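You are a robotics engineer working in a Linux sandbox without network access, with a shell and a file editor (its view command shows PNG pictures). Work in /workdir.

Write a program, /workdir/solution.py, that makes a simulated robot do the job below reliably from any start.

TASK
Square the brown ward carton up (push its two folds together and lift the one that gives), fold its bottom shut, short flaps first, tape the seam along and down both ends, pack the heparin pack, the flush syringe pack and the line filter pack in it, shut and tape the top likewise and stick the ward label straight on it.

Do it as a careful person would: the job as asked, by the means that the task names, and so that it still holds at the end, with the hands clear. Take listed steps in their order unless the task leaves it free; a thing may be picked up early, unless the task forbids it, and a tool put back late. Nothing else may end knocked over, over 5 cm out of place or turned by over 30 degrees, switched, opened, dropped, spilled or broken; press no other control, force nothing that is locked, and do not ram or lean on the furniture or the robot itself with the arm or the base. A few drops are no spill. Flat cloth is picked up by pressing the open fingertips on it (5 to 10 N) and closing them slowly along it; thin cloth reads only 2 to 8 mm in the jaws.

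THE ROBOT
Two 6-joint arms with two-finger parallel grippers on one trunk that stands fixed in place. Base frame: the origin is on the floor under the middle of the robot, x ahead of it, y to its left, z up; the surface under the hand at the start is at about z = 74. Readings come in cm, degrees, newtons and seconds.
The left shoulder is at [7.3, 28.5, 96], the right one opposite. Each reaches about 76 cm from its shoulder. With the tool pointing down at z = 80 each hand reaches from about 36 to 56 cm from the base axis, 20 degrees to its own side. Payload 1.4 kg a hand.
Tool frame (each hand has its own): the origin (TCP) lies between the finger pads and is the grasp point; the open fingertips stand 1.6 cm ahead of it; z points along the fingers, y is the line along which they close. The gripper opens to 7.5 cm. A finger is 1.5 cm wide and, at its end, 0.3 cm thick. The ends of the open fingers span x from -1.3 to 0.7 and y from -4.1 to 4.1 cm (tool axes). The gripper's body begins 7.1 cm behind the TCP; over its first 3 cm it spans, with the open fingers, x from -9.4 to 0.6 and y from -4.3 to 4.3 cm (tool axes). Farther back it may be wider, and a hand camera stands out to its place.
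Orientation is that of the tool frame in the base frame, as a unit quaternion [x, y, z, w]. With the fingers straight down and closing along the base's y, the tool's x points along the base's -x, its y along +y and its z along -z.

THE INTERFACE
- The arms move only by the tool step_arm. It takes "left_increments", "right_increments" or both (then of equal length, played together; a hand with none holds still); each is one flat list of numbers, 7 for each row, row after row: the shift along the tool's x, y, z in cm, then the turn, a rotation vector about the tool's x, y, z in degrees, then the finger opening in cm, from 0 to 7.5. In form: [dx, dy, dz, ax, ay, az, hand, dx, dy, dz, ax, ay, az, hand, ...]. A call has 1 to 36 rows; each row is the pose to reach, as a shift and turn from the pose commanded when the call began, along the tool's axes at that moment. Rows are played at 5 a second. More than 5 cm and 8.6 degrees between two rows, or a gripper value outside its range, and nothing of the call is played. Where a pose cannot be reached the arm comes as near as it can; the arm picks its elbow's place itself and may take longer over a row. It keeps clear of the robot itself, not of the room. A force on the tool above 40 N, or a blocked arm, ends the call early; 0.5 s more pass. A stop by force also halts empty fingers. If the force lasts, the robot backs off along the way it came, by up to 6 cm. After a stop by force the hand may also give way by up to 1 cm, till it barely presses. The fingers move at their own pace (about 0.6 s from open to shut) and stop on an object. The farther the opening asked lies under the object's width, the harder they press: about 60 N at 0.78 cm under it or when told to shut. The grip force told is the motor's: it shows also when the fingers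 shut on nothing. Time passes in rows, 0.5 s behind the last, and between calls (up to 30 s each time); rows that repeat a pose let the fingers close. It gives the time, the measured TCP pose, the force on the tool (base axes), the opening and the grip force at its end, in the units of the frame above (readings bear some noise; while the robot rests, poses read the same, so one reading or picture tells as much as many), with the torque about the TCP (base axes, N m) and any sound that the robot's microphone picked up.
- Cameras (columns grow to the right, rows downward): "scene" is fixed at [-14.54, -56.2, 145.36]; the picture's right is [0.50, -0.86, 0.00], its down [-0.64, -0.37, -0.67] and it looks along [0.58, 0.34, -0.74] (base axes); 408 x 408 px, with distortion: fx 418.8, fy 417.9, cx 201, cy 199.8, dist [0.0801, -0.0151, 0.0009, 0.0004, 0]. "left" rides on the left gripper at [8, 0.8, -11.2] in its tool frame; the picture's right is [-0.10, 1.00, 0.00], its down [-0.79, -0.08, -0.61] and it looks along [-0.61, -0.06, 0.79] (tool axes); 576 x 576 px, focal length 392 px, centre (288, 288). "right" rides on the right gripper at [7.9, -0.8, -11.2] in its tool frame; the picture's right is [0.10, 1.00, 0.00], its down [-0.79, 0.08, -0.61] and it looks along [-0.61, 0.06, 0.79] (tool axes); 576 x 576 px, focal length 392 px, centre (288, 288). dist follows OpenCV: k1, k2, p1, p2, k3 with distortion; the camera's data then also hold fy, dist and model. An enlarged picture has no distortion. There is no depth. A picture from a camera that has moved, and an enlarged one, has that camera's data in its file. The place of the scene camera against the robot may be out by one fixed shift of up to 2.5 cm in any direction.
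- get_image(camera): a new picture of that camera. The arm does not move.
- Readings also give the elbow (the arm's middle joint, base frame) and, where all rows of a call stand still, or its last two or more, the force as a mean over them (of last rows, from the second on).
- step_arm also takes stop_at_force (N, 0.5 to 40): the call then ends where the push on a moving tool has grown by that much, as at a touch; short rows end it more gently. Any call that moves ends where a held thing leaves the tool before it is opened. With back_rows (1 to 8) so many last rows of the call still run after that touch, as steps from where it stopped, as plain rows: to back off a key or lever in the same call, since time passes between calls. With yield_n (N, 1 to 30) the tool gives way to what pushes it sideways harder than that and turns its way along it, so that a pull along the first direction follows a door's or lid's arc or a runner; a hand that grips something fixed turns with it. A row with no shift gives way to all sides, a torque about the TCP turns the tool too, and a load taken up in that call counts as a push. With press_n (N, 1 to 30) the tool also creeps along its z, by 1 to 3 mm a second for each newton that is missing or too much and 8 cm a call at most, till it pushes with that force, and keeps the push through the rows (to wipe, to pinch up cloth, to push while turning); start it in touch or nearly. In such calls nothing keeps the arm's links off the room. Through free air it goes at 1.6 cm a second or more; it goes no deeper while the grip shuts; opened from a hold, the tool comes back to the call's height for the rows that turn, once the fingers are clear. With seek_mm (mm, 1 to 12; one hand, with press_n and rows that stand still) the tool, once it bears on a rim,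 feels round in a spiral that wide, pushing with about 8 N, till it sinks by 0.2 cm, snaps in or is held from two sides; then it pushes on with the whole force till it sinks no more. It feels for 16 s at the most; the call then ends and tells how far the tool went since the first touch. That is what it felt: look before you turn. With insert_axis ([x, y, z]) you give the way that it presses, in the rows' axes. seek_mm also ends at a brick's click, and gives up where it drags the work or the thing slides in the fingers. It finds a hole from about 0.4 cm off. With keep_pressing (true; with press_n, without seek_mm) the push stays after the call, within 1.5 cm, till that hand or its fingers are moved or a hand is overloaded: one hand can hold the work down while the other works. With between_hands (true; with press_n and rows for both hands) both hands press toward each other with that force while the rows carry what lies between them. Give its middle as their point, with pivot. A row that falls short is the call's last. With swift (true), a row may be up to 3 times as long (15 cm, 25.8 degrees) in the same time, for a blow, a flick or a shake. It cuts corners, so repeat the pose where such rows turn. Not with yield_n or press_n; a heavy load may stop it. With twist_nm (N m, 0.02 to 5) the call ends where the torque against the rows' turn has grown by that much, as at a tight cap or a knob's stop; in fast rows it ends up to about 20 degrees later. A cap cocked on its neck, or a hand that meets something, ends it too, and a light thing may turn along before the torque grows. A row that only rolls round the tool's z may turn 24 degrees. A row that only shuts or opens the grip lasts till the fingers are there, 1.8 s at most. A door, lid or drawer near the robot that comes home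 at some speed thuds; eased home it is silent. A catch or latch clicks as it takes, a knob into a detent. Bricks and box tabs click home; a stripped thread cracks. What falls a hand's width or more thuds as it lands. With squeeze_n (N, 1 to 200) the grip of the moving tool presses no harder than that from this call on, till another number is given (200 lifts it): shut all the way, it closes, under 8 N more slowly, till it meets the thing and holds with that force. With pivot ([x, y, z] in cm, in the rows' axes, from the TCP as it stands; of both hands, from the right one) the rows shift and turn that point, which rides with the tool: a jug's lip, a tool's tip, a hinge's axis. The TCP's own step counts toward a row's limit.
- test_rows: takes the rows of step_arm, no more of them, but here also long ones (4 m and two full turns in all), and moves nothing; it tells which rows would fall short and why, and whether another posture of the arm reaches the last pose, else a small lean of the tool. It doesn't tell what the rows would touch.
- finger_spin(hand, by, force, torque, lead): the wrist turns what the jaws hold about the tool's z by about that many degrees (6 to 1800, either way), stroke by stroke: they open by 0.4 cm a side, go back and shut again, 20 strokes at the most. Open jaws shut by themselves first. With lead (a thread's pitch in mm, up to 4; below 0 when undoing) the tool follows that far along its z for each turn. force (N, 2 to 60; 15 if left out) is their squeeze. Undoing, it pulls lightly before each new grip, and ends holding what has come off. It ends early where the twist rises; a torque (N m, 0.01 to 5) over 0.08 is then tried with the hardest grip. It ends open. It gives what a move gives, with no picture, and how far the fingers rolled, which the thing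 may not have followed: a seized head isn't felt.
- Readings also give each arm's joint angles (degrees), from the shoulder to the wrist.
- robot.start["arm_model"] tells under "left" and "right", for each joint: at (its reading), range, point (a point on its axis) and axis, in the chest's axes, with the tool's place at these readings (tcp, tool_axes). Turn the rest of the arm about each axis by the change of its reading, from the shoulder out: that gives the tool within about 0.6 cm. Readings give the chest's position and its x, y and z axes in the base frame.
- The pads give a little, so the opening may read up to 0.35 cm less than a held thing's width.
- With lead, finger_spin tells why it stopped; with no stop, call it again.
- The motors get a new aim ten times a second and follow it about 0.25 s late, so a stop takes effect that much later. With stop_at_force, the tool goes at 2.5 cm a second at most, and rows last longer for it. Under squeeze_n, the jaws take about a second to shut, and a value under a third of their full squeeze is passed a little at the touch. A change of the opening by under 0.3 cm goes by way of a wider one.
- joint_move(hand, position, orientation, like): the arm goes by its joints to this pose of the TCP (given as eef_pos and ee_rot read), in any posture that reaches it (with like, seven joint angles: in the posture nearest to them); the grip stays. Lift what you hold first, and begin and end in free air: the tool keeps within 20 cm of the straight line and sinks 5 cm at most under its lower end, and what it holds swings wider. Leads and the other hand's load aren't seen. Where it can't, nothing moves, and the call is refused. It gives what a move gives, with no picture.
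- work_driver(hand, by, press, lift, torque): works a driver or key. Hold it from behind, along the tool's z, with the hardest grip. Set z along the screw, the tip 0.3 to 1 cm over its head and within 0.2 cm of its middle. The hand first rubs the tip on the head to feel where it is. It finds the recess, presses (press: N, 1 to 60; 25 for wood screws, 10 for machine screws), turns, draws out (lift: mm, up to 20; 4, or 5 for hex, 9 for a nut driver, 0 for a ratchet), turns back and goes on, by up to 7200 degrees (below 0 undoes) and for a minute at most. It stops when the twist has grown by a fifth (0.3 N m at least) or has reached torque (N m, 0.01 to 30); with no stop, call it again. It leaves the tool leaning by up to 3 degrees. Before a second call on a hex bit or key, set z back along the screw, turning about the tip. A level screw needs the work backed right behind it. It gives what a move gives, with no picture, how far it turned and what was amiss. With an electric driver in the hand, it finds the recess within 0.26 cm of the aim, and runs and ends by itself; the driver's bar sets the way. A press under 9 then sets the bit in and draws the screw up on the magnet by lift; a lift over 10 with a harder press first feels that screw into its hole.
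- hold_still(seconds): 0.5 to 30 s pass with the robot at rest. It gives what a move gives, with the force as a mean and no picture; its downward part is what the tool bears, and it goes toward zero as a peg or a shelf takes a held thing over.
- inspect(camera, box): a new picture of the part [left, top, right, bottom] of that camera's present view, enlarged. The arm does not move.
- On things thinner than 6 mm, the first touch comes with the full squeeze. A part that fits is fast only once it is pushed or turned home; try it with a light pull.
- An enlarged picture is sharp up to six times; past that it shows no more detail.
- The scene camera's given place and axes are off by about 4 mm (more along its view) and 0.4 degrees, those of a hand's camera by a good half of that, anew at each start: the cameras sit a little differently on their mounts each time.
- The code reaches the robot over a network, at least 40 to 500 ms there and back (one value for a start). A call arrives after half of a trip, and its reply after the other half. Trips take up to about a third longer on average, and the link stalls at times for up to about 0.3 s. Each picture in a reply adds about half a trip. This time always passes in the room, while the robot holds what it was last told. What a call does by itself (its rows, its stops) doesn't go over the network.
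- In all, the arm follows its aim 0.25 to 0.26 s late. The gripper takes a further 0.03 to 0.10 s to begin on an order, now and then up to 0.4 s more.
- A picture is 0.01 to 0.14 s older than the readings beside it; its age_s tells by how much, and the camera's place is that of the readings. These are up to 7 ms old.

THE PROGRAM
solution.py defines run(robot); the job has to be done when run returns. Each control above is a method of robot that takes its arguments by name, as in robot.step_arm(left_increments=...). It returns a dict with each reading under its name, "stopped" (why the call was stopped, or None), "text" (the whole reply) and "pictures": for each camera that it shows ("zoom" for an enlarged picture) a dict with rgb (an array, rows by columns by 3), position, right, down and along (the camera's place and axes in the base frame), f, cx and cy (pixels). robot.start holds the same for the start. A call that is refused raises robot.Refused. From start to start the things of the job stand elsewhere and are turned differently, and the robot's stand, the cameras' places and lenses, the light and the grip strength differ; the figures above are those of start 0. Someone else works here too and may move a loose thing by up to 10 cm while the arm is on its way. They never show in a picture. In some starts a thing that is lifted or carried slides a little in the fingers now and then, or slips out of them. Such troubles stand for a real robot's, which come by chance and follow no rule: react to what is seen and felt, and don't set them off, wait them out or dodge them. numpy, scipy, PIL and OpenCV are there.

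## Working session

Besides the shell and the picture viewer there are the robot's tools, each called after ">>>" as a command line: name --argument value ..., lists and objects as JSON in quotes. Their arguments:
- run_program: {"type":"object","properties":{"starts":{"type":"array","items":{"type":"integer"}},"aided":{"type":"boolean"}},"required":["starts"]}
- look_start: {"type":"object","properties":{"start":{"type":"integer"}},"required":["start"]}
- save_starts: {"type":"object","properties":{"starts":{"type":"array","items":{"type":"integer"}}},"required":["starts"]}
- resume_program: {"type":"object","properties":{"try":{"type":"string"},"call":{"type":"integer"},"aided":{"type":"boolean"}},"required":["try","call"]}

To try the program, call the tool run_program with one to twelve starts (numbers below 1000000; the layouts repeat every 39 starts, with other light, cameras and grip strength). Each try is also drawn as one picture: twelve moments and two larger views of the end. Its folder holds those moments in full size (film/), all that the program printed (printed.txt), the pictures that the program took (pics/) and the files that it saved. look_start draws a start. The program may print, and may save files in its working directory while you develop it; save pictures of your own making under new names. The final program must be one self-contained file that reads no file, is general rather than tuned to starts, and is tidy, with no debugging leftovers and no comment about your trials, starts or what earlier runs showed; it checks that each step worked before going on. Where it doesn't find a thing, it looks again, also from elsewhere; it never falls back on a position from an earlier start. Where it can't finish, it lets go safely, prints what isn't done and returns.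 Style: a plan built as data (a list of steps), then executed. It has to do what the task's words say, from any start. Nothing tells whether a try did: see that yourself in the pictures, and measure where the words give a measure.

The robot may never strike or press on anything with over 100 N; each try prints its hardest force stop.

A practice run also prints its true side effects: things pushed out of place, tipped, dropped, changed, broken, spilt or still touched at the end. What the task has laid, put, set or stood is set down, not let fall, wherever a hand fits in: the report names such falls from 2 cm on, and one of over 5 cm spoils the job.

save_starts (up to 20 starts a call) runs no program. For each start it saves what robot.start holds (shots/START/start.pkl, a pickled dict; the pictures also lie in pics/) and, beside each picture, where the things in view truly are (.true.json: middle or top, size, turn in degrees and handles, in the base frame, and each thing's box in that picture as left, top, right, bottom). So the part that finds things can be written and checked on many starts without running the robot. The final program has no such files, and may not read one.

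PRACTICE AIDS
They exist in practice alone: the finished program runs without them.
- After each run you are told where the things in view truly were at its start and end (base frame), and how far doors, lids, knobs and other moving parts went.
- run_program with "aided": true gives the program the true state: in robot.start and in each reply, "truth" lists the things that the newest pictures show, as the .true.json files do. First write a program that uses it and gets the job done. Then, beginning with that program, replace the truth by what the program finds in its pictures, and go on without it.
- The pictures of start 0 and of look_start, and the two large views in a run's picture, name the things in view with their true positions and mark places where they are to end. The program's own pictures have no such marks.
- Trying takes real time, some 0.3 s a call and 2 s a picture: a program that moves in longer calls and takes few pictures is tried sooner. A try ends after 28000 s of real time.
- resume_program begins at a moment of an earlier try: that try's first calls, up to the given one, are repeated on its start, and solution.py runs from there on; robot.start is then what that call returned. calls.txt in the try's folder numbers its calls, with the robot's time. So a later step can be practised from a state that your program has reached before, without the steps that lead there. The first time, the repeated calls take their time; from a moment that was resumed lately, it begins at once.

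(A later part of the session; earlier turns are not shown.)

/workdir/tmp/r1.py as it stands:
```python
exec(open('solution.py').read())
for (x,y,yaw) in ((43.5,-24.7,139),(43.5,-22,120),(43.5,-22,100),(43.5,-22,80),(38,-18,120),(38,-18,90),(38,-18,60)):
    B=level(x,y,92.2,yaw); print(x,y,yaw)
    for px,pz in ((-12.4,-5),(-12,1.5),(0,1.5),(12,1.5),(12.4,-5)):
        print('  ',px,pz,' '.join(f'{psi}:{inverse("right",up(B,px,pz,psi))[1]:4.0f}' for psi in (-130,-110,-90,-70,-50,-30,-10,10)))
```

```bash
cd /workdir; cat src/i_fold.py src/f_scene.py
```

```text
# ---------------------------------------------------------------- folding flaps

FOLD_RADIUS, SPRING_BACK = 5.6, 0.55
CREASE_MOMENT, TWIST_FORCE, BEND_FORCE = 0.02, 8, 4


class Folder(Squarer):
    def twist(self, wall):
        """Pinches a flap and turns it about its hinge while pressing down: a push would only shove the light carton along."""
        (hand, last, grips), carton = PINCHES[wall], self.carton
        first, axis = carton.folds[wall], -carton.hinge(wall).R[:, 1]

        def keys(grip):
            return [carton.flap(wall) @ grip @ Pose(Z * -6)] + [carton.flap(wall, fold) @ grip for fold in np.linspace(first, last, 4)]

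        self.rest(OTHER[hand])
        grip = self.choose(hand, grips, keys, opening=0.5, skip=('carton' if hand == 'left' else wall + ' flap',), enough=1.5)
        self.arrive(hand, keys(grip)[0], 4)
        self.move(hand, keys(grip)[1], speed=1.5)
        if 0.1 < self.grip(hand, 0) < 0.6:
            peek(self, 'pinched', wall, grip.p, grip.R[:, 2])  #dev
            path = []
            for fold in np.linspace(first, last, 22):
                moment = max(0, CREASE_MOMENT * WALLS[wall][2] * ramp(fold - first, 0, 35) - TWIST_FORCE * grip.p[2] * sin(fold) / 100)
                path.append(pushing(hand, carton.flap(wall, fold) @ grip, -Z * TWIST_FORCE, ZERO, axis * moment))
            self.move(hand, *path, path[-1], path[-1])
            x, _, z = carton.hinge(wall).local(self.pose(hand).p)
            peek(self, 'twisted', round(bearing([z, -x])))  #dev
            self.stand(carton.folded(**{wall: SPRING_BACK * min(bearing([z, -x]), last)}))
            self.move(hand, self.carton.flap(wall) @ grip, rows=8)
        self.grip(hand, 2.5)
        self.move(hand, self.command[hand] @ Pose(Z * -6), speed=2)
        self.find_carton(carton)

    def back_up(self, hand, wall):
        """Sets the shut fingertips against a wall, so that the carton cannot slide that way. Returns the way back."""
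        hinge = self.carton.hinge(wall)
        choices = [(cost * 0.4 + R[:, 2] @ hinge.R[:, 0] * 2, placing(hinge.at(0.5, 0, -1.8), R, TIP))
                   for cost, R in postures(hand, hinge.p, range(-60, 61, 15), range(25, 96, 10), range(-90, 91, 30))]
        out = hinge.R[:, 0] * 3
        pose = self.choose(hand, choices, lambda pose: [pose + out * 0.4, pose + out], opening=0, enough=1, other=self.balls(OTHER[hand], REST[OTHER[hand]]))
        print('   backs', hinge.R.T @ pose.R[:, 2], hinge.R.T @ pose.R[:, 0])  #dev
        self.rest(OTHER[hand])
        self.arrive(hand, pose + out, 0)
        self.move(hand, pose, speed=1)
        return pose + out

    def bend(self, wall, last):
        """Shut fingertips press a leaning short flap down; the right ones go on into the carton, so that it stays nearly level."""
        carton, hinge, first = self.carton, self.carton.hinge(wall), self.carton.folds[wall]
        hand, last, lean = ('left', 112, -0.6) if wall == 'near' and first < 50 else ('right', last, 0)

        def poses(choice, folds):
            return [placing(carton.flap(wall, fold).at(0.4, choice[0], FOLD_RADIUS), choice[1], TIP) for fold in folds]

        backing = self.back_up(OTHER[hand], 'far' if wall == 'near' else 'near') if first < 50 else self.rest(OTHER[hand])
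        choices = [(cost * 0.4 + abs(R[:, 2] @ hinge.R[:, 0] - lean) * 2 + abs(along) * 0.4, (along, R)) for along in (0, -2, 2)
                   for cost, R in postures(hand, hinge.p, range(-60, 61, 15), range(25, 96, 10), range(-90, 91, 30))]
        choice = self.choose(hand, choices, lambda choice: poses(choice, np.linspace(first - 20, last, 5)), opening=0, skip=(wall + ' flap',), enough=1.5)
        folds = np.linspace(first - 20, last, 28)
        way = poses(choice, folds)
        self.arrive(hand, way[0] + carton.flap(wall).R[:, 0] * 1.5, 0)
        path = [pushing(hand, pose, carton.flap(wall, fold).R[:, 0] * -BEND_FORCE * ramp(fold - first, 0, 25)) for pose, fold in zip(way, folds)]
        if first < 50:  #dev
            self.move(hand, *path[:12]); peek(self, 'at', round(folds[11]), hinge.local(self.pose(hand).at(TIP))); path = path[12:]  #dev
        self.move(hand, *path, path[-1], path[-1])
        peek(self, 'bent', wall, choice[0], carton.frame.R.T @ choice[1][:, 2], carton.frame.R.T @ choice[1][:, 0])  #dev
        self.stand(carton.folded(**{wall: SPRING_BACK * last}))
        self.move(hand, *poses(choice, np.linspace(last, 50, 8)), *[pose + Z * 3 for pose in poses(choice, [50])])
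        if backing:
            self.move(OTHER[hand], backing)
        self.find_carton(*[carton.folded(**{wall: fold}) for fold in np.arange(first, SPRING_BACK * last - 8, 15)])

    def work_flap(self, wall, least, action, *arguments):
        """Repeats an action until the flap rests folded by at least this angle."""
        for _ in range(4):
            if self.carton.folds[wall] < least:
                action(wall, *arguments)
        if self.carton.folds[wall] < least:
            raise Trouble('the %s flap does not fold' % wall)

    def fold_short_flaps(self, crease):
        for wall in ('far', 'near'):
            self.work_flap(wall, 15, self.twist)
        for wall in ('far', 'near'):
            self.work_flap(wall, SPRING_BACK * crease - 6, self.bend, crease)

    def fold_long_flaps(self, crease):
        for wall in ('outer', 'inner'):
            for more in (4, 8, None):
                self.twist(wall)
                if self.carton.folds[wall] > 38:
                    break
                if more is None:
                    raise Trouble('the %s flap does not fold' % wall)
                if self.carton.folds['outer'] < 25:
                    self.bend('far', crease + more)
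                    self.bend('near', crease + more)

    def hold_down(self, spots, pitch, force, **options):
        """The left hand's shut fingertips press on the carton, at one of these spots. Returns their pose."""
        frame = self.carton.frame
        choices = [(cost + 0.15 * k, placing(frame.at(spot), R, TIP)) for k, spot in enumerate(spots)
                   for cost, R in postures('left', frame.p, range(-60, 31, 10), range(20, 71, 10), range(-90, 91, 30), pitch)]
        pose = self.choose('left', choices, lambda pose: [pose + Z * 1.2], opening=0, enough=1.5, **options)
        print('   hold', frame.local(pose.at(TIP)), frame.R.T @ pose.R[:, 2], self.gauge('left', 0, **options)([pose + Z * 1.2]))  #dev
        self.travel('left', pose + Z * 2.5 - pose.R[:, 2] * 1.5, 0)
        self.settle('left', tries=1)
        self.move('left', pose + Z * 0.5, pushing('left', pose, -Z * force), speed=0.8)
        return pose

    def let_go(self, hand, pose):
        self.move(hand, pose + Z, pose + Z * 2.5 - pose.R[:, 2] * 3, speed=1.2)


# ---------------------------------------------------------------- keeping track of things

POSTS = [('right', -68, 19, 98, 98, 0), ('left', -32, 34, 106, 70, 0), ('right', -25, 21, 100, 92, 25), ('right', 15, 26, 104, 78, -25),
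         ('right', 12, 32, 110, 62, 0), ('right', -55, 24, 103, 80, 0), ('left', -52, 34, 107, 70, 20), ('left', -60, 26, 102, 86, -20)]
MORE_POSTS = [('left', 0, 22, 99, 94, 0), ('left', -15, 27, 104, 76, 0), ('left', 5, 27, 104, 76, 0), ('left', -30, 26, 100, 92, 0),
              ('left', 25, 27, 104, 76, 0), ('left', -40, 42, 106, 62, 0), ('right', -90, 22, 100, 90, 0), ('right', -40, 30, 104, 76, 0),
              ('right', 0, 40, 104, 66, 0)]


class Scene(Eyes):
    def __init__(self, robot):
        super().__init__(robot)
        self.places, self.desk, self.carton = {}, None, None

    def put(self, name, place):
        """Notes where a thing lies on the table; None, if it no longer does."""
        self.places.pop(name, None)
        self.things = {key: box for key, box in self.things.items() if not key.startswith(name)}
        if place is not None:
            self.places[name] = np.array(place, float)
            self.things.update({'%s %d' % (name, k): box for k, (_, box) in enumerate(parts_of(name, place))})

    def stand(self, carton):
        self.carton = carton
        self.things = {key: box for key, box in self.things.items() if not key.startswith('carton')}
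        if carton:
            self.things.update(carton.boxes())

    def screens(self):
        return list(self.carton.boxes().values()) if self.carton else []

    def spot(self, views, name):
        """Looks for a thing in the pictures, on this job's part of the table."""
        def allowed(point):
            point = [point[0], point[1], TABLE]
            near = name not in self.places or np.hypot(*(self.places[name][:2] - point[:2])) < 26
            return near and self.desk.margin(point) > -2 and (name not in PACKS or self.desk.frame.local(point)[1] > self.desk.border + 15)

        if name in PACKS:
            others = [parts_of(other, place)[0][1] for other, place in self.places.items() if other in PACKS and other != name]
            views = [view.without(others) for view in views]
        found = search(views, name, allowed, self.places.get(name), self.screens())
        if not found or found[1] < (0.8 if name in PACKS else 0.68):
            return None
        period = 360 if name in ('tape gun', 'ward label') else 180
        usual = self.places[name][2] if name in self.places else self.desk.yaw + 90
        return np.r_[found[0][:2], usual + wrap(found[0][2] - usual, period)]

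    def refine(self, views, fresh):
        """Fits all things to the pictures, starting from these fresh places. False, if the pictures do not bear those out."""
        guess = {**self.places, **fresh}

        def model(values):
            return [part for name, place in zip(guess, values.reshape(-1, 3)) for part in parts_of(name, place)]

        spread = [(3, 3, 10) if name in fresh else (1, 1, 3) for name in guess]
        fit = Fit(views, model, np.ravel(list(guess.values())), np.ravel(spread), self.calibration, screens=self.screens())
        places, doubts = (dict(zip(guess, numbers.reshape(-1, 3))) for numbers in (fit.values, fit.doubt))
        for name in fresh:
            others = [box for other in places if other != name for _, box in parts_of(other, places[other]) if type(box) is Box]
            count, share = agreement(views, parts_of(name, places[name]), self.screens() + others)
            if count < 12 or share < 0.45 or doubts[name][2] > 5:
                return False
        self.learn(fit)
        for name, place in places.items():
            self.put(name, place)
        return True

    def survey(self):
        self.things, views = {'what may stand on the table': Box(Pose([50, 0, 80]), (200, 200, 12))}, []
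        for hand, *numbers in POSTS:
            self.travel(hand, post(hand, *numbers), 0)
            views += self.look(hand)
        more = list(MORE_POSTS)
        while not self.map_table(views):
            free = [(hand, *numbers) for hand, *numbers in more if self.gauge(hand)([post(hand, *numbers)])[0] > 1]
            if not free:
                raise Trouble('could not find: ' + ', '.join(name for name in SHAPES if name not in self.places))
            for hand, *numbers in free[:2]:
                more.remove((hand, *numbers))
                self.travel(hand, post(hand, *numbers))
                views += self.look(hand)

    def map_table(self, views):
        """Finds the table and all the things in the pictures; True, if none is missing."""
        found = search(views, 'flat carton', lambda point: True)
        if not found:
            return False
        fit = Fit(views, lambda place: parts_of('flat carton', place), found[0], (5, 5, 10), self.calibration, (40, 28, 18, 10, 6, 4, 3))
        self.desk, self.places = Desk(views, fit.values), {}
        self.things.update(self.desk.boxes)
        views = [view.without(self.desk.boxes.values()) for view in views]
        self.places['flat carton'] = np.r_[fit.values[:2], self.desk.yaw + 90 + wrap(fit.values[2] - self.desk.yaw - 90, 180)]
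        for name in ['tape gun', 'ward label', *PACKS, *PACKS]:
            self.places.pop(name, None)
            place = self.spot(views, name)
            if place is not None:
                self.places[name] = place
            elif name not in PACKS:
                return False
            if name == 'tape gun':
                self.desk.border = self.desk.frame.local(carried(foot(place), BALLS[name])[:, :3])[:, 1].min() - 7
        if len(self.places) < len(SHAPES):
            return False
        self.things = {**self.desk.boxes, 'other work': Box(self.desk.frame @ Pose([60, self.desk.border - 30, 0]), (200, 60, 18))}
        return self.refine(views, dict(self.places))

    def middle(self, name):
        return foot(self.places[name]).at(Z * MARKS[name][1])

    def locate(self, name, hand, views=()):
        """Finds a thing anew: in these pictures, else by looking for it from farther and farther off. Returns how far it has moved."""
        before, views = self.places[name], list(views)
        for eye, distance in [(None, 0)] * bool(views) + [(hand, 34), (hand, 50), (OTHER[hand], 50), (hand, 62), (OTHER[hand], 62)]:
            if eye:
                if eye != hand:
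                    self.rest(hand)
                views += self.watch(eye, self.middle(name), distance + 10 * (name == 'flat carton'))
                if eye != hand:
                    self.rest(eye)
            latest = [view.without(self.desk.boxes.values()) for view in views[-2:]]
            place = self.spot(latest, name)
            if place is not None and self.refine(latest, {name: place}):
                return max(np.hypot(*(self.places[name] - before)[:2]), abs(self.places[name][2] - before[2]) / 6)
        raise Trouble('the %s is nowhere to be seen' % name)

    def fit_carton(self, views, carton, loose):
        """Fits a standing carton to the pictures; loose is how far its flaps may be from where they are expected."""
        guess, spread = carton.values, np.array([5, 5, 15, 1 + loose] + [0.5 + loose] * 4)
        screens = [box for name in self.places for _, box in parts_of(name, self.places[name]) if type(box) is Box]
        cover = Cover(views, ['card'], screens=screens)

        def model(values):
            return Carton(values, carton.height).parts()

        def covered(values):
            return cover.sums(model(values))[0] - 40 * (((values - guess) / spread) ** 2).sum()

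        starts = guess + np.outer((0, -15, 15), np.eye(8)[2])
        _, values = max((climb(covered, start, (3, 3, 10, 0, 0, 0, 0, 0), 2) for start in starts), key=lambda pair: pair[0])
        fit = Fit(views, model, guess, spread, self.calibration, screens=screens, start=climb(covered, values, spread / 3, 2)[1])
        print('   carton', fit.values.round(1), fit.count, round(fit.match, 2), carton_miss(fit.values))  #dev
        return fit

    def find_carton(self, *others, loose=4):
        """Looks at the standing carton with both hands, and from other places if that is not enough.

        Others are further shapes that it may have, if a flap did not go as it should."""
        views = []
        for distance, pitch in ((44, 55), (36, 75), (52, 35)):
            for hand in SIDE:
                views += self.watch(hand, self.carton.frame.at(0, 0, -1), distance, pitch)
            fits = []
            for carton in (self.carton, *others):
                if not fits or fits[0][0].match < 0.9:
                    fits.append((self.fit_carton(views[-4:], carton, loose), carton.height))
            fit, height = max(fits, key=lambda pair: pair[0].match)
            if fit.count > 50 and fit.match > 0.72 and max(fit.doubt[:3] / (1, 1, 2.5)) < 1:
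                self.learn(fit)
                return self.stand(Carton(fit.values, height))
        raise Trouble('the carton is not standing where it was')
```

```bash
cd /workdir; cat src/j_tape.py src/k_turn.py
```

```text
# ---------------------------------------------------------------- the tape gun

GUN, GUN_WEIGHT, HANDLE = 'tape gun', 4.9, 2.2
ROLLER, GUN_MIDDLE = np.array([14.15, -5, 2.9]), np.array([2.5, -0.5, 2.9])
# The gun lies nose away, but is worked with the hand the other way round: so it is first turned on the table.
TURNING_GRIPS = [(abs(lean) * 0.02 + abs(x + 7) * 0.1, Pose([x, -1.75, 2.9], turn(Y * lean) @ axes(-Z, x=-X)))
                 for x in (-6, -7.5, -9) for lean in (-24, -12, 0, 10, 20)]
WORKING_GRIP = Pose([-5, -1.75, 2.9], axes(heading(0, -65), x=X))
# The roller's way in the carton's frame: x, z, the nose's tilt, and the push along x and z.
TAPE_ON = [(-14.2, -5.5, 90, 0, 0), (-12.4, -5.5, 90, 3, 0), (-12.4, -5.5, 90, 6, 0), (-12.4, -2.5, 90, 6, 1), (-12.4, 0.4, 90, 6, 1),
           (-12.05, 1.4, 86, 5, -3), (-11.2, 1.75, 82, 3, -6), (-8, 1.7, 70, 2, -6), (-4, 1.7, 70, 2, -6), (0.5, 1.7, 70, 2, -6)]
TAPE_OFF = [(3.5, 1.6, 65, 2, -6), (7, 1.6, 55, 2, -6), (10.5, 1.6, 45, 2, -6), (13.6, 1, 38, 2, 0), (13, -1, 35, 0.5, -1.5),
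            (12.3, -1.5, 35, -3.5, -1.5), (12.3, -5.3, 35, -3.5, -2)]
TAPE_CUT = [(13.5, -5, 60, 0, 0), (15.3, -4.6, 85, 0, 0), (17, -6, 85, 0, 0), (18, -7, 85, 0, 0), (19, -7.5, 90, 0, 0), (20.5, -7.5, 90, 0, 0)]


class Taper(Folder):
    def grip_keys(self, frame, grip):
        return [frame @ grip + Z * 0.4, frame @ grip @ Pose(Z * -7)]

    def take(self, name, grip, opening, width, lift, squeeze=200):
        """Shuts the right hand on a thing that it stands over, and lifts it a little. False, if it holds nothing of that width."""
        goal = foot(self.places[name]) @ grip
        self.move('right', goal @ Pose(Z * -3.5), opening=opening, speed=2)
        self.settle('right', tries=1)
        self.move('right', goal, speed=1.2)
        if abs(self.grip('right', 0, squeeze) - width + 0.15) > 0.55:
            self.grip('right', opening)
            self.move('right', goal @ Pose(Z * -7), speed=2)
            return False
        self.lying, self.hold, self.load['right'] = self.places[name], grip, carried(grip.inverse(), BALLS[name])
        self.put(name, None)
        self.move('right', goal + Z * lift, speed=1.2)
        return self.holds(name, width)

    def holds(self, name, width):
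        """Whether the thing is still in the right hand; if not, it is looked for below."""
        if self.width('right') > width - 0.8:
            return True
        frame, self.load['right'] = self.command['right'] @ self.hold.inverse(), EMPTY
        self.put(name, (*frame.p[:2], self.lying[2]))
        self.locate(name, 'right')
        return False

    def lay(self, name, place, opening):
        goal = foot(place) @ self.hold
        if max(self.command['right'].gap(goal)) > 2:
            self.travel('right', goal + Z * 5)
        self.move('right', goal + Z, goal, speed=0.8)
        self.grip('right', opening)
        self.load['right'] = EMPTY
        self.put(name, place)
        self.move('right', goal @ Pose(Z * -7), speed=2)

    def turning_grip(self, *frames):
        _, grip, room, _ = self.best('right', TURNING_GRIPS, lambda grip: [pose for frame in frames for pose in self.grip_keys(frame, grip)],
                                     opening=5, skip=(GUN, 'table', 'arm'))
        return grip, room

    def turning_way(self, place):
        """The grip and the frames by which the gun is best swung round to this place, and the room that they leave."""
        fixed, start, best = Obstacles(self.things, (GUN,)), foot(self.places[GUN]), (-99, None, None)
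        for detour in sorted(product(range(-6, 7, 3), range(-6, 10, 3), [0]), key=np.linalg.norm):
            frames = [start.toward(foot(place), share) + np.multiply(detour, sin(180 * share) ** 0.5) for share in np.arange(0, 1, 0.125)] + [foot(place)]
            room = min(fixed.nearest(carried(frame, BALLS[GUN]))[0] for frame in frames) + 1
            if room > best[0] and best[0] < 1.5:
                grip, hand_room = self.turning_grip(*frames[::2])
                best = max(best, (min(room, hand_room), grip, frames), key=lambda way: way[0])
        return best

    def turn_gun(self, place):
        for _ in range(4):
            room, grip, frames = self.turning_way(place)
            if room < -0.5:
                raise Trouble('there is no room to turn the tape gun')
            self.arrive('right', self.grip_keys(frames[0], grip)[1], 5)
            if self.locate(GUN, 'right', self.look('right')) < 2.5 and self.take(GUN, grip, 5, HANDLE, 0.7):
                self.move('right', *[frame @ grip + Z * 0.7 for frame in frames[1:]], speed=1.5, spin=4)
                self.lay(GUN, place, 5)
                if self.locate(GUN, 'right', self.look('right')) < 2:
                    return
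        raise Trouble('the tape gun could not be turned')

    def stage_gun(self):
        """Lays the gun where the working grip can be taken, out of the carton's way."""
        self.gun_home = self.places[GUN]
        self.shift_until(GUN, lambda frame, slack: self.turning_grip(frame)[1] > 0.4 + 0.8 * slack, force=9)
        self.gun_start = self.places[GUN]
        fixed, gauge = Obstacles(self.things, (GUN,)), self.gauge('right', 4.5, (GUN, 'table', 'arm'))
        zone, places = self.claim(), []
        for shift in product(range(-10, 17, 2), range(-10, 17, 2), range(-10, 121, 10)):
            frame = foot(self.gun_start + shift)
            room = gauge(self.grip_keys(frame, WORKING_GRIP), 0.5)[0]
            if room > 0.5:
                balls = carried(frame, BALLS[GUN])
                room = min(room, fixed.nearest(balls)[0], between(balls, zone) + 1, self.desk.margin(frame.at(HUB)) - 4,
                           Obstacles(TRUNK).nearest(balls + [0, 0, 4, 0])[0], 2)
                places += [(np.hypot(*shift[:2]) * 0.05 + abs(shift[2]) * 0.005 - room, shift)] * int(room > 0.3)
        self.gun_stage = next((self.gun_start + shift for _, shift in sorted(places)[:40]
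                               if not any(shift) or self.turning_way(self.gun_start + shift)[0] > 0), None)
        if self.gun_stage is None:
            raise Trouble('there is no place to lay the tape gun ready')
        print('   stage', self.gun_home.round(), self.gun_start.round(), self.gun_stage.round())  #dev
        if any(self.gun_stage != self.gun_start):
            self.turn_gun(self.gun_stage)

    def upright(self, x, z, tilt, y=0):
        """The right hand's pose for the roller at this place in the carton's frame."""
        R = np.column_stack([heading(180, -tilt), heading(180, 90 - tilt), Y])
        return self.carton.frame @ placing(np.array([x, y, z]), R, ROLLER) @ self.hold

    def bearing_on(self, pose, force):
        """The command that carries the gun at this pose and presses its roller on with this force."""
        roller, middle, lift = self.hold.local(ROLLER), self.hold.local(GUN_MIDDLE), Z * GUN_WEIGHT
        return pushing('right', pose, force + lift, roller, cross(pose.R @ (middle - roller), lift) * 0.01)

    def check_gun(self):
        """The left hand looks how the gun lies in the right one, and where that puts it against the carton. True, if it is fit to work."""
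        views = self.watch('left', self.carton.frame.at(0, 0, 7), 42, 35, OPEN)
        tool, height = self.pose('right'), self.carton.height

        def hold(values):
            return Pose(self.hold.p + values[:3], turn(values[3:]) @ self.hold.R)

        def gun(values):
            return parts_of(GUN, tool @ hold(values).inverse())

        cover, spread = Cover(views, {colour for colour, _ in SHAPES[GUN]}), np.array([1.2, 0.4, 1, 1.5, 6, 1.5])
        _, start = climb(lambda values: cover.sums(gun(values))[0] - 5 * ((values / spread) ** 2).sum(), np.zeros(6), spread, 3)
        fit = Fit(views, lambda values: gun(values[:6]) + Carton(values[6:], height).parts(), np.r_[np.zeros(6), self.carton.values],
                  np.r_[spread, 0.5, 0.5, 1.5, 1.5, 5, 5, 5, 5], self.calibration, start=np.r_[start, self.carton.values])
        count, match = agreement(views, gun(fit.values[:6]), self.screens())
        print('   gun in hand', start, fit.values[:6], fit.doubt[:6], count, round(match, 2), (fit.values[6:] - self.carton.values)[:3], gun_miss(self, tool @ hold(fit.values[:6]).inverse(), fit.values[6:]))  #dev
        if count < 15 or match < 0.5 or abs(fit.values[4]) > 14:
            return False
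        self.learn(fit)
        self.hold = (tool @ hold(fit.values[:6]).inverse()).inverse() @ self.pose('right')
        self.stand(Carton(fit.values[6:], height))
        return True

    def fetch_gun(self):
        for _ in range(4):
            self.rest('left')
            self.locate(GUN, 'right')
            if self.gauge('right', 4.5, (GUN, 'table'))(self.grip_keys(foot(self.places[GUN]), WORKING_GRIP))[0] < 0.2:
                self.turn_gun(self.gun_stage)
            self.arrive('right', self.grip_keys(foot(self.places[GUN]), WORKING_GRIP)[1], 4.5)
            if self.take(GUN, WORKING_GRIP, 4.5, HANDLE, 4):
                self.travel('right', self.bearing_on(self.upright(-4, 9.5, 65), ZERO))
                if self.holds(GUN, HANDLE):
                    if self.check_gun():
                        return
                    self.lay(GUN, self.gun_stage, 4.5)
        raise Trouble('the tape gun could not be taken')

    def shut_flaps(self):
        """The open left hand comes down on both long flaps and follows them till they lie flat. Returns its pose there."""
        frame = self.carton.frame

        def astride(fold):
            pose = frame @ placing(np.array([6.5, 0, 0.4 + FOLD_RADIUS * cos(fold) + 0.3 * sin(fold)]), pointing(180, 45), TIP)
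            return pose, min(OPEN, 2 * (FLAP - FOLD_RADIUS * sin(fold) + 0.3 * cos(fold)))

        self.arrive('left', astride(25)[0] + Z * 2, OPEN)
        self.play({'left': [(pushing('left', astride(fold)[0], -Z * 20 * ramp(fold, 35, 70)), astride(fold)[1]) for fold in (25, *range(30, 91, 4), 90)]})
        peek(self, 'shut', frame.local(self.pose('left').at(TIP)))  #dev
        if frame.local(self.pose('left').at(TIP))[2] > 1.8:
            raise Trouble('the long flaps do not shut')
        self.stand(self.carton.folded(**dict.fromkeys(WALLS, 90)))
        return astride(90)[0]

    def roll(self, way, drift):
        """Leads the roller along the way, taking out how it drifts wherever it does not press. True, once the tape is cut."""
        frame = self.carton.frame
        for x, z, tilt, push_x, push_z in way:
            force = np.array([push_x, 0, push_z])
            text = self.move('right', self.bearing_on(self.upright(x + drift[0], z + drift[2], tilt, drift[1]), frame.R @ force), speed=0.5, spin=3, rows=3)
            miss = [x, 0, z] - frame.local(self.pose('right').at(self.hold.local(ROLLER)))
            print(f' {x}:', *miss.round(1), end='')  #dev
            drift += 0.6 * miss * (abs(force) < 3) * (force.any() or x < 0 or Y)
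            if 'snap' in text:
                return True
        return False

    def tape(self):
        self.travel('right', self.bearing_on(self.upright(-16, -3, 90), ZERO))
        astride, drift = self.shut_flaps(), np.zeros(3)
        self.roll(TAPE_ON, drift)
        peek(self, 'half')  #dev
        ahead = [self.upright(*step[:3]) for step in TAPE_OFF + TAPE_CUT]
        gun = {'gun %d %d' % (i, k): box for i, pose in enumerate(ahead) for k, (_, box) in enumerate(parts_of(GUN, pose @ self.hold.inverse()))}
        self.move('left', astride + Z * 1.5, astride + (Z * 2 + self.carton.frame.R[:, 0] * 4), speed=1)
        holder = self.hold_down([(x, -5.7, 0.6) for x in (3, 6, 0, -3)], 45, 20, skip=('flap',),
                                other=np.vstack([arm_balls('right', pose, 2) for pose in ahead]), extra=gun)
        self.roll(TAPE_OFF, drift)
        peek(self, 'down')  #dev
        cut = self.roll(TAPE_CUT, drift)
        peek(self, 'cut', cut)  #dev
        if not cut:
            raise Trouble('the tape did not come off the gun')
        self.move('right', self.bearing_on(self.upright(19, -5, 88), ZERO), speed=1)
        self.let_go('left', holder)
        self.move('right', *[self.bearing_on(self.upright(*step), ZERO) for step in ((18, 4, 88, 4), (8, 7, 88, 7))], speed=2)
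        self.rest('left')
        self.lay(GUN, self.gun_stage, 4.5)
        self.find_carton(loose=0)


# ---------------------------------------------------------------- carrying the carton between both hands

SECTION = np.array([(0, y, z) for y in (-7.7, 7.7) for z in (5.6, -12.8)])
CLAMP_FORCE, CLAMP_OPENING = 7, {'left': 5, 'right': 0}


def axle(place, roll, lift=0):
    """A level frame in the middle of the carton, when that is rolled by this angle from standing on its flaps."""
    return foot(place) + Z * (lift - (SECTION @ turn(X * roll).T)[:, 2].min())


def on_end(hand, frame, R, roll, out):
    """A hand at its end wall. The left one turns the carton with two fingertips; the right one is only a pivot."""
    if hand == 'left':
        return frame @ placing(X * (11.2 + out), turn(X * roll) @ R, np.array([-1, 0, 1.6]))
    return frame @ placing(X * -(11.2 + out), R, TIP)


class Carrier(Taper):
    def carry(self, start, goal, first, last):
        """Clamps the carton by its end walls and carries it from start to goal, while rolling it from the first to the last angle."""
        shares = np.linspace(0, 1, 31 if first != last else 16)
        keys = [(axle(start + (goal - start) * share, first + (last - first) * share, np.interp(share, (0, 0.14, 0.86, 1), (0, 1.5, 1.5, 0))),
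                 (last - first) * (share - 0.5)) for share in shares]
        ways = {'left': [(abs(pitch - 33) * 0.03 + abs(roll) * 0.01, turn(X * roll) @ pointing(180, pitch))
                         for pitch in (25, 33, 41) for roll in range(-45, 46, 15)],
                'right': [((1 - pointing(azimuth, pitch)[0, 2]) * 3 + abs(roll) * 0.003, pointing(azimuth, pitch, roll))
                          for azimuth in range(-72, 1, 6) for pitch in range(10, 61, 10) for roll in range(-100, 101, 20)]}

        def poses(hand, R, keys, out):
            return [on_end(hand, frame, R, roll, out) for frame, roll in keys]

        chosen = {}
        for hand in SIDE:
            sweep = {'sweep': Drum(keys[len(keys) // 2][0] @ Pose(ZERO, turn(Y * 90)), (30, 30, 16 if any(goal != start) else 20))}
            chosen[hand] = self.choose(hand, ways[hand], lambda R: poses(hand, R, keys[::len(keys) // 2], 0) + poses(hand, R, keys[::len(keys) - 1], 3),
                                       opening=CLAMP_OPENING[hand], skip=('carton', 'arm'), extra=sweep, enough=1.2)
            print('   clamp', hand, chosen[hand][:, 2], chosen[hand][:, 0])  #dev
        for hand in SIDE:
            self.travel(hand, *poses(hand, chosen[hand], keys[:1], 3), CLAMP_OPENING[hand])
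        self.settle(*SIDE, tries=1)
        closing = [(2, 0), (1, 0), (0, 0), (0, 0.25), (0, 0.5), (0, 0.75), (0, 1)]
        script = [(keys[0], *step) for step in closing] + [(key, 0, 1) for key in keys] + [(keys[-1], *step) for step in closing[::-1] + [(3, 0)]]
        self.play({hand: [(pushing(hand, *poses(hand, chosen[hand], [key], out), key[0].R[:, 0] * -SIDE[hand] * CLAMP_FORCE * share), CLAMP_OPENING[hand])
                          for key, out, share in script] for hand in SIDE})
        peek(self, 'carried')  #dev

    def straighten(self, name):
        """Brings the carton to the site of this name, if it stands off it."""
        site = getattr(self, name)
        for _ in range(3):
            here, roll = self.carton.values[:3], 180 * (self.carton.height == ON_BOTTOM)
            if np.hypot(*(here - site)[:2]) < 2.5 and abs(here[2] - site[2]) < 4.5:
                return
            self.carry(here, site, roll, roll)
            self.stand(Carton([*site, *self.carton.values[3:]], self.carton.height))
            self.find_carton()
        raise Trouble('the carton does not stay at its site')

    def turn_over(self):
        """Two quarter turns stand the carton on its taped bottom."""
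        self.carry(self.carton.values[:3], self.turn_site, 0, 90)
        self.stand(None)
        self.things['carton'] = Drum(axle(self.turn_site, 90) @ Pose(ZERO, turn(Y * 90)), (27, 27, 22))
        self.carry(self.turn_site, self.turn_site, 90, 180)
        self.stand(Carton([*self.turn_site, 0, 0, 0, 0, 0], ON_BOTTOM))
        self.find_carton()
```

```bash
cd /workdir; cat dev/harness.py dev/r1.py dev/mk.sh dev/resume.sh; cat src/d_vision.py; ls runs | tail -8
```

```text
# ---- development harness
import pickle, base64, time, traceback
from copy import deepcopy
np.set_printoptions(precision=2, suppress=True, linewidth=190)
KNOWN = ['t:', 'chest', 'stops so far', 'stopped in'] + [h + k for h in SIDE for k in ('_eef', '_ee_rot', '_ft_', '_gripper_w', '_finger_f', '_joint a', '_elbow', '_mean f', ' joints allow')]
LOG = dict(n=0, T={}, fresh=[], views=[], step='')
def note(r):
    if r.get('truth') is not None: LOG['fresh'] = []
    for t in r.get('truth') or []:
        k = t['name'].replace('brown ward carton ', ''); LOG['T'][k] = t; LOG['fresh'].append(k)
_call, _look = Arms.call, Eyes.look
def call(self, name, **kw):
    LOG['n'] += 1; r = _call(self, name, **kw); note(r); LOG['last'] = r
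    if name == 'test_rows':
        if 'other arm' in r['text']: print('  ? refused', LOG['n'], [f.name for f in traceback.extract_stack()][-5:-2])
    elif name not in ('get_image', 'inspect'):
        extra = [l[:170] for l in r['text'].split('\n') if not any(l.startswith(p) for p in KNOWN)]
        if extra: print('  !', LOG['n'], extra)
        if 'other arm' in r['text']:
            A, L = (arm_balls(h, self.read(h), self.width(h)) for h in ('right', 'left')); G = cdist(A[:, :3], L[:, :3]) - A[:, None, 3] - L[None, :, 3]
            i, j = np.unravel_index(G.argmin(), G.shape); print('  ! gap', round(G.min(), 1), i, j, [r[h + '_joint angles'] for h in ('right', 'left')])
    return r
def look(self, *hands):
    out = []
    for h in hands:
        out += _look(self, h); p = LOG['last']['pictures'][h]; P = self.read(h); O = self.pose(OTHER[h])
        LOG['views'].append(dict(n=LOG['n'], step=str(LOG['step']), job=(dict(self.places), self.carton and (self.carton.values, self.carton.height)), hand=h, pic={k: v for k, v in p.items() if k != 'rgb'}, read=(P.p, P.R), width=self.width(h), other=arm_balls(OTHER[h], O, self.width(OTHER[h])),
                                 cal=(self.calibration.offset.copy(), self.calibration.doubt.copy()), T=dict(LOG['T']), fresh=list(LOG['fresh']), tables=deepcopy(self.tables)))
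    pickle.dump(LOG['views'], open('views.pkl', 'wb'))
    return out
Arms.call, Eyes.look = call, look
def truth(*tag):
    T = LOG['T']; c = T.get('brown ward carton', {}) if 'brown ward carton' in LOG['fresh'] else {}
    print(f"#{LOG['n']}", *tag, *([c['centre'], c['yaw'], c['tilt']] if c else []), ' '.join(f"{''.join(w[0] for w in k.split())}={t['now']:.0f}" for k, t in sorted(T.items()) if 'now' in t and k in LOG['fresh'] and k != 'back wall' and (abs(t['now']) > .5)))

def peek(job, *tag, cams=('scene',)):
    seen = []
    for c in cams: job.call('get_image', camera=c); seen += LOG['fresh']
    LOG['fresh'] = seen; T = LOG['T']
    truth(*tag, *[f"{k[0]}{T[k]['centre']}" for k in ('left wall', 'right wall', 'back wall') if k in seen])
def check(job, *names):
    T = LOG['T']; out = []
    for n in names or job.places:
        try:
            if n == 'flat carton':
                a = np.array(T['left wall']['centre']); k = np.array(T['back wall']['centre']); p = np.array([*((a * 15 + k * 22) / 37)[:2], bearing(a - k)])
            else: t = T[{'tape gun': 'red tape gun'}.get(n, n)]; p = np.array([*t['centre'][:2], t['yaw']])
            d = job.places[n] - p; d[2] = wrap(d[2], 180); out.append(f'{n[:3]}{d.round(1)}')
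        except KeyError: pass
    return ' '.join(out)
def carton_miss(v):
    T = LOG['T']; seen = set(k for d in LOG['views'][-2:] for k in d['fresh'])
    if not all(k in seen for k in ('left wall', 'right wall')): return ''
    a, b = np.array(T['left wall']['centre']), np.array(T['right wall']['centre'])
    return 'miss', np.r_[v[:2] - (a + b)[:2] / 2, wrap(v[2] - bearing(a - b), 180)].round(1), ' '.join(f"{''.join(w[0] for w in k.split())}={t['now']:.0f}" for k, t in sorted(T.items()) if 'now' in t and k in seen and k != 'back wall' and abs(t['now']) > 3)
def gun_miss(job, frame, v):
    T = LOG['T']
    if not all(k in LOG['fresh'] for k in ('red tape gun', 'left wall', 'right wall')): return ''
    a, b = np.array(T['left wall']['centre']), np.array(T['right wall']['centre']); B = level(*(a + b)[:2] / 2, 0, bearing(a - b))
    return 'miss', (level(*v[:2], 0, v[2]).local(frame.at(0, 0, 2.9)) - B.local(T['red tape gun']['centre'])).round(1), T['red tape gun']['tilt']
def snapshot(job, name):
    state = {k: v for k, v in job.__dict__.items() if k not in ('robot', 'reading')}
    def plain(o):
        if isinstance(o, (Pose, Box, Desk, Carton, Calibration)): return ('@', type(o).__name__, plain(o.__dict__))
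        if isinstance(o, dict): return {k: plain(v) for k, v in o.items()}
        return o
    pickle.dump((plain(state), LOG['T']), open(f"state_{LOG['n']:03d}_{name}.pkl", 'wb'))
def restore(job, blob):
    def rich(o):
        if isinstance(o, tuple) and len(o) == 3 and isinstance(o[0], str) and o[0] == '@':
            x = object.__new__(globals()[o[1]]); x.__dict__.update(rich(o[2])); return x
        if isinstance(o, dict): return {k: rich(v) for k, v in o.items()}
        return o
    state, LOG['T'] = pickle.loads(base64.b64decode(blob)); job.__dict__.update(rich(state))
RESUME = None
def drive(job, plan):
    note(job.robot.start); first = 0
    if RESUME: restore(job, RESUME[2]); LOG['n'] = RESUME[0]; first = RESUME[1]
    for k, (name, *args) in list(enumerate(plan))[first:]:
        LOG['step'] = name; t = time.time()
        try: getattr(job, name)(*args) if isinstance(name, str) else name(job, *args)
        except Trouble as e: print('TROUBLE', LOG['n'], name, str(e)[:300], [f'{f.name}:{f.lineno}' for f in traceback.extract_tb(e.__traceback__)][1:]); return
        if isinstance(name, str): print(f"== {k} {name} #{LOG['n']} {time.time() - t:.0f}s", check(job) if name in ('survey',) else ''); snapshot(job, k + 1)
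class Job(Carrier): pass
STEPS_DEV=[('survey',),('make_room',),('take_flap',),('square',),('stage_gun',),('fold_short_flaps',142),('fold_long_flaps',142),('straighten','site'),('fetch_gun',),('tape',),('straighten','turn_site'),('turn_over',),
 ('fold_short_flaps',138),('fold_long_flaps',138),('straighten','site'),('fetch_gun',),('tape',)]
def run(robot): drive(Job(robot),STEPS_DEV)
#!/bin/bash
cd /workdir; cat src/*.py dev/harness.py "$@" > solution.py; python3 -m py_compile solution.py
#!/bin/bash
# usage: resume.sh RUNDIR STEPINDEX devfile ; builds solution.py that goes on with that step
cd /workdir; F=$(ls $1/state_*_$2.pkl); N=$(basename $F | cut -d_ -f2); N=$((10#$N))
echo "RESUME=($N,$2,'$(base64 -w0 $F)')" > tmp/res.py; dev/mk.sh $3 tmp/res.py; echo "call $N"


# ---------------------------------------------------------------- pictures

def ramp(value, low, high):
    return np.clip((value - low) / (high - low), 0, 1)


def sample(image, pixels, outside=0.0):
    pixels = np.asarray(pixels, np.float32)
    return cv2.remap(image, pixels[..., 0], pixels[..., 1], cv2.INTER_LINEAR, borderValue=outside)


class View:
    """A hand camera's picture, split by colour. The hand truly stands a little off its reading: self.error tells how."""

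    def __init__(self, picture, hand, read, width, other_balls, calibration, tables):
        self.hand, self.tool, self.rgb = hand, calibration.true(hand, read), picture['rgb']
        given = Pose(picture['position'], np.column_stack([picture[k] for k in ('right', 'down', 'along')]))
        self.camera = self.tool @ calibration.mount(hand, read.inverse() @ given)
        self.focal, self.centre = picture['f'], np.array([picture['cx'], picture['cy']])
        self.eye, self.error, self.offset = self.camera, np.zeros(6), calibration.offset.copy()
        self.slopes = calibration.slopes(hand, self.tool, self.camera)
        red, green, blue = cv2.split(np.log(cv2.GaussianBlur(self.rgb.astype(np.float32), (0, 0), 0.8) + 1))
        warm, cool, light = red - green, blue - green, (red + green + blue) / 3
        greenish = (warm + cool < -0.12) & (warm < 0) & (cool > -0.3) & (light > 3.8)
        if greenish.sum() > 4000 or hand not in tables:
            tables.setdefault(hand, []).append([np.median(part[greenish]) if greenish.any() else usual
                                                for part, usual in ((warm, -0.12), (cool, -0.09), (light, 4.7))])
        table = np.median(tables[hand], axis=0).astype(np.float32)
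        warm, cool, self.light = warm - table[0], cool - table[1], light - table[2]
        lit = ramp(self.light, -1.25, -0.95)
        self.colour = {
            'table': ramp(np.hypot(warm, cool), 0.13, 0.07) * lit,
            'card': ramp(warm, 0.17, 0.27) * ramp(cool + 0.1 * warm, -0.11, -0.19) * ramp(warm + cool, 0.45, 0.33) * lit,
            'tape': ramp(warm - cool, 0.8, 0.95) * ramp(cool, -0.25, -0.35) * lit,
            'red': ramp(warm + cool, 0.42, 0.6) * lit,
            'green': ramp(warm + cool, -0.2, -0.4) * ramp(cool, 0, -0.1) * lit,
            'blue': ramp(cool - warm, 0.25, 0.45) * ramp(cool, 0.15, 0.25) * lit,
            'white': ramp(np.hypot(warm - 0.17, cool - 0.05), 0.17, 0.11) * ramp(self.light, -0.3, -0.1),
            'dark': 1 - ramp(self.light, -0.85, -0.6)}
        self.colour['pack'] = (1 - self.colour['table']) * (1 - self.colour['card']) * ramp(self.light, -0.85, -0.6)
        plain = self.colour['table'] + self.colour['card'] + self.colour['tape'] + self.colour['red'] < 0.5
        robot = (self.paint([box.corners() for box in TRUNK.values()]) | self.blot(other_balls, 1.5)) & plain
        fingers = self.blot(arm_balls(hand, self.tool, width)[:20], 1.3) & (self.light < -0.7)
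        fingers[430:, 40:540] = 1
        robot = cv2.morphologyEx(robot | fingers, cv2.MORPH_OPEN, np.ones((3, 3)))
        self.open = 1 - cv2.dilate(robot, np.ones((5, 5))).astype(np.float32)

    def blot(self, balls, margin):
        canvas = np.zeros(self.light.shape, np.uint8)
        for ball, place in zip(balls, self.camera.local(balls[:, :3])):
            if place[2] > ball[3] + 1:
                middle = np.clip(self.centre + self.focal * place[:2] / place[2], -5000, 5000)
                radius = self.focal * (ball[3] + margin) * np.linalg.norm(place) / place[2] ** 2 + 8
                cv2.circle(canvas, tuple(int(k) for k in middle), int(min(radius, 3000)), 1, -1)
        return canvas

    def true(self, pose, error=None):
        """Where something that rides on the hand truly is."""
        error = self.error if error is None else error
        return pose.turned(error[:3], self.tool.p) + error[3:]

    def adjust(self, error):
        self.error = np.array(error)
        self.eye = self.true(self.camera)

    def project(self, points, error=None):
        local = (self.eye if error is None else self.true(self.camera, error)).local(points)
        return self.centre + self.focal * local[..., :2] / np.maximum(local[..., 2:], 1)

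    def ground(self, pixels, height):
        """Where the rays through these pixels meet a level plane."""
        rays = np.insert((np.asarray(pixels, float) - self.centre) / self.focal, 2, 1, axis=-1) @ self.eye.R.T
        return self.eye.p + rays * ((height - self.eye.p[2]) / np.minimum(rays[..., 2:], -0.05))

    def outline(self, corners):
        """The outline of a convex body in the picture, cut off in front of the lens."""
        local = self.eye.local(corners)
        front, behind = local[local[:, 2] > 2], local[local[:, 2] <= 2]
        if len(behind) and len(front):
            share = (front[:, None, 2:] - 2) / (front[:, None, 2:] - behind[None, :, 2:])
            front = np.vstack([front, (front[:, None] + (behind[None] - front[:, None]) * share).reshape(-1, 3)])
        return cv2.convexHull(np.float32(self.centre + self.focal * front[:, :2] / front[:, 2:]))[:, 0] if len(front) else None

    def paint(self, bodies, scale=1, inks=None):
        canvas = np.zeros((self.rgb.shape[0] // scale, self.rgb.shape[1] // scale), np.uint8)
        for k, outline in enumerate(map(self.outline, bodies)):
            if outline is not None:
                cv2.fillConvexPoly(canvas, np.int32((outline + 0.5) * 16 / scale - 8), inks[k] if inks else 1, shift=4)
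        return canvas

    def evidence(self, colour, scale, screens=()):
        """For each pixel of a smaller picture, how much it speaks for (+1) or against (-1) this colour."""
        size = self.rgb.shape[1] // scale, self.rgb.shape[0] // scale
        evidence = cv2.resize((2 * self.colour[colour] - 1) * self.open, size, interpolation=cv2.INTER_AREA)
        return np.where(self.paint([box.corners() for box in screens], scale), np.maximum(evidence, 0), evidence)

    def without(self, boxes):
        """The same view with the pale pixels of these boxes taken out."""
        view, pale = copy(self), cv2.dilate(np.uint8(self.colour['pack'] > 0.5), np.ones((3, 3)))
        view.open = self.open * (1 - self.paint([box.corners() for box in boxes]) * pale)
        return view


def agreement(views, parts, screens=()):
    """How many points of the parts' outline the pictures bear out, and their share of those in view."""
    marks = np.vstack([edge_marks(view, parts, 3, screens) for view in views])
    found = marks[marks[:, 8] == 0, 7] > 0
    return found.sum(), found.sum() / max(1, len(found))


def edge_marks(view, parts, reach, screens=()):
    """Points on the visible edges of the (colour, box) parts, and where the picture has the edge, up to 'reach' pixels off.

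    Gives rows of: two corner numbers, the share between them, the edge's normal, the place found and a weight."""
    eye, corners = view.eye, [box.corners() for _, box in parts]
    covered = {colour: view.paint([c for c, part in zip(corners, parts) if part[0] == colour]).astype(np.float32) for colour, _ in parts}
    steps, marks, first = np.arange(-reach - 3, reach + 4), [], 0
    for (colour, box), points in zip(parts, corners):
        first += len(points)
        depth, pixels = eye.local(points)[:, 2], view.project(points)
        if depth.min() < 1.5:
            continue
        hull = cv2.convexHull(np.float32(pixels), returnPoints=False)[:, 0]
        rows = [(i, j, (k + 0.5) / count) for i, j in zip(hull, np.roll(hull, -1))
                for count in [min(60, int(np.linalg.norm(pixels[i] - pixels[j]) / 7 + 0.4))] for k in range(count)]
        if not rows:
            continue
        rows = np.array(rows)
        i, j, share = rows[:, 0].astype(int), rows[:, 1].astype(int), rows[:, 2:]
        spots = points[i] + (points[j] - points[i]) * share
        place, along = view.project(spots), pixels[j] - pixels[i]
        normal = along[:, ::-1] * [1, -1] / np.linalg.norm(along, axis=1)[:, None]
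        normal *= np.sign(((place - pixels.mean(axis=0)) * normal).sum(axis=1))[:, None]
        line = place[:, None] + normal[:, None] * steps[None, :, None]
        clear = sample(view.open, line) > 0.9
        seen = clear[:, reach:reach + 7].all(axis=1)
        for other in [part[1] for part in parts if part[1] is not box and type(part[1]) is Box] + list(screens):
            seen &= ~other.hides(eye.p, spots)
        inner = sample(covered[colour], line[:, reach + 6:reach + 7])[:, 0] > 0.5
        profile = np.where(inner[:, None], sample(view.light, line) * 5, sample(view.colour[colour], line))
        fall = sum(profile[:, 3 - k:len(steps) - 3 - k] - profile[:, 3 + k:len(steps) - 3 + k] for k in (1, 2, 3)) / 3
        fall = np.where(inner[:, None], np.minimum(np.abs(fall), 0.5) + 0.05 * np.abs(fall), fall)
        fall *= clear[:, :-6] & clear[:, 6:]
        best = np.argmax(fall * (1 - 0.3 * (steps[3:-3] / reach) ** 2), axis=1)
        weight = (fall.max(axis=1) > 0.3) * np.where(inner, 0.4 * (reach < 9), 1)
        found = place + normal * (best - reach)[:, None]
        marks.append(np.column_stack([i + first - len(points), j + first - len(points), share, normal, found, weight, inner])[seen])
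    return np.vstack(marks) if marks else np.zeros((0, 9))


class Fit:
    """Fits the numbers of a model so that its edges lie on those of the pictures; with a calibration, also the views' errors."""

    def __init__(self, views, model, guess, spread, calibration=None, reaches=(14, 9, 6, 4, 3), screens=(), start=None):
        self.views, self.model, count = views, model, len(guess)
        state = np.concatenate([guess if start is None else start] + [view.error for view in views]).astype(float)
        prior, firmness = np.array(guess, float), np.diag(np.array(spread, float) ** -2)
        if calibration:
            links = np.vstack([view.slopes for view in views])
            doubt = calibration.doubt + np.diag(calibration.DRIFT ** 2)
            expected = np.concatenate([view.slopes @ (calibration.offset - view.offset) for view in views])
            scatter = links @ doubt @ links.T + np.diag(np.tile(calibration.EACH_VIEW, len(views)) ** 2)
            prior, firmness = np.r_[prior, expected], block_diag(firmness, np.linalg.inv(scatter))
        free = len(prior)
        for reach in reaches:
            parts = model(state[:count])
            marks = [edge_marks(view, parts, reach, screens) for view in views]
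            weight = np.vstack(marks)[:, 7]
            miss = self.misses(state, marks)
            slopes = np.column_stack([(self.misses(state + step, marks) - miss) / 0.01 for step in np.eye(len(state))[:free] * 0.01])
            for _ in range(4):
                trust = weight / (1 + (miss / (0.4 * reach)) ** 2) ** 1.5 / 16
                curvature = slopes.T * trust @ slopes + firmness
                state[:free] -= np.linalg.solve(curvature, slopes.T * trust @ miss + firmness @ (state[:free] - prior))
                miss = self.misses(state, marks)
            for view, error in zip(views, state[count:].reshape(-1, 6)):
                view.adjust(error)
        left = np.linalg.inv(curvature)
        self.values, self.doubt = state[:count], np.sqrt(np.diag(left))[:count]
        self.count, self.match = agreement(views, model(self.values), screens)
        if calibration:
            gain = doubt @ links.T @ np.linalg.inv(scatter)
            self.learned = calibration.offset + gain @ (state[count:] - expected), doubt - gain @ (scatter - left[count:, count:]) @ gain.T

    def misses(self, state, marks):
        count = len(state) - 6 * len(self.views)
        corners, misses = np.vstack([box.corners() for _, box in self.model(state[:count])]), []
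        for view, error, rows in zip(self.views, state[count:].reshape(-1, 6), marks):
            one, two = corners[rows[:, 0].astype(int)], corners[rows[:, 1].astype(int)]
            misses.append(((view.project(one + (two - one) * rows[:, 2:3], error) - rows[:, 5:7]) * rows[:, 3:5]).sum(axis=1))
        return np.concatenate(misses)


def climb(score, start, steps, rounds=5):
    """A pattern search for the highest score."""
    here, steps = np.array(start, float), np.array(steps, float)
    best = score(here)
    for _ in range(rounds):
        for _ in range(12):
            before = here
            for step in np.diag(steps)[steps > 0]:
                for trial in (here + step, here - step):
                    value = score(trial)
                    if value > best:
                        here, best = trial, value
                        break
            if here is before:
                break
            value = score(2 * here - before)
            if value > best:
                here, best = 2 * here - before, value
        steps = steps / 2
    return best, here


LENS, SIGHT = np.array([8, 0, -11.2]), unit([-0.25, 0, 1])


class Eyes(Mover):
    def __init__(self, robot):
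        super().__init__(robot)
        self.tables = {}

    def look(self, *hands):
        return [View(self.call('get_image', camera=hand)['pictures'][hand], hand, self.read(hand), self.width(hand),
                     arm_balls(OTHER[hand], self.pose(OTHER[hand]), self.width(OTHER[hand])), self.calibration, self.tables)
                for hand in hands]

    def learn(self, fit):
        self.calibration.offset, self.calibration.doubt = fit.learned
        for hand in SIDE:
            self.take_stock(hand)

    def watch(self, hand, target, distance=32, pitch=70, opening=None):
        """Takes a picture with the target well in view."""
        def poses(choice):
            return [placing(target, choice[0], LENS + SIGHT * choice[1])]

        choices = [(cost + abs(more) * 0.06, (R, distance + more)) for more in (-10, -5, 0, 5, 10, 18)
                   for cost, R in postures(hand, target, range(-30, 31, 15), range(30, 91, 10), range(-60, 61, 30), pitch)]
        self.travel(hand, *poses(self.choose(hand, choices, poses, enough=3, opening=opening)), opening)
        return self.look(hand)
060_start27
061_start22
061_start27
062_start22
062_start27
063_start22
064_start0
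065_start22
```

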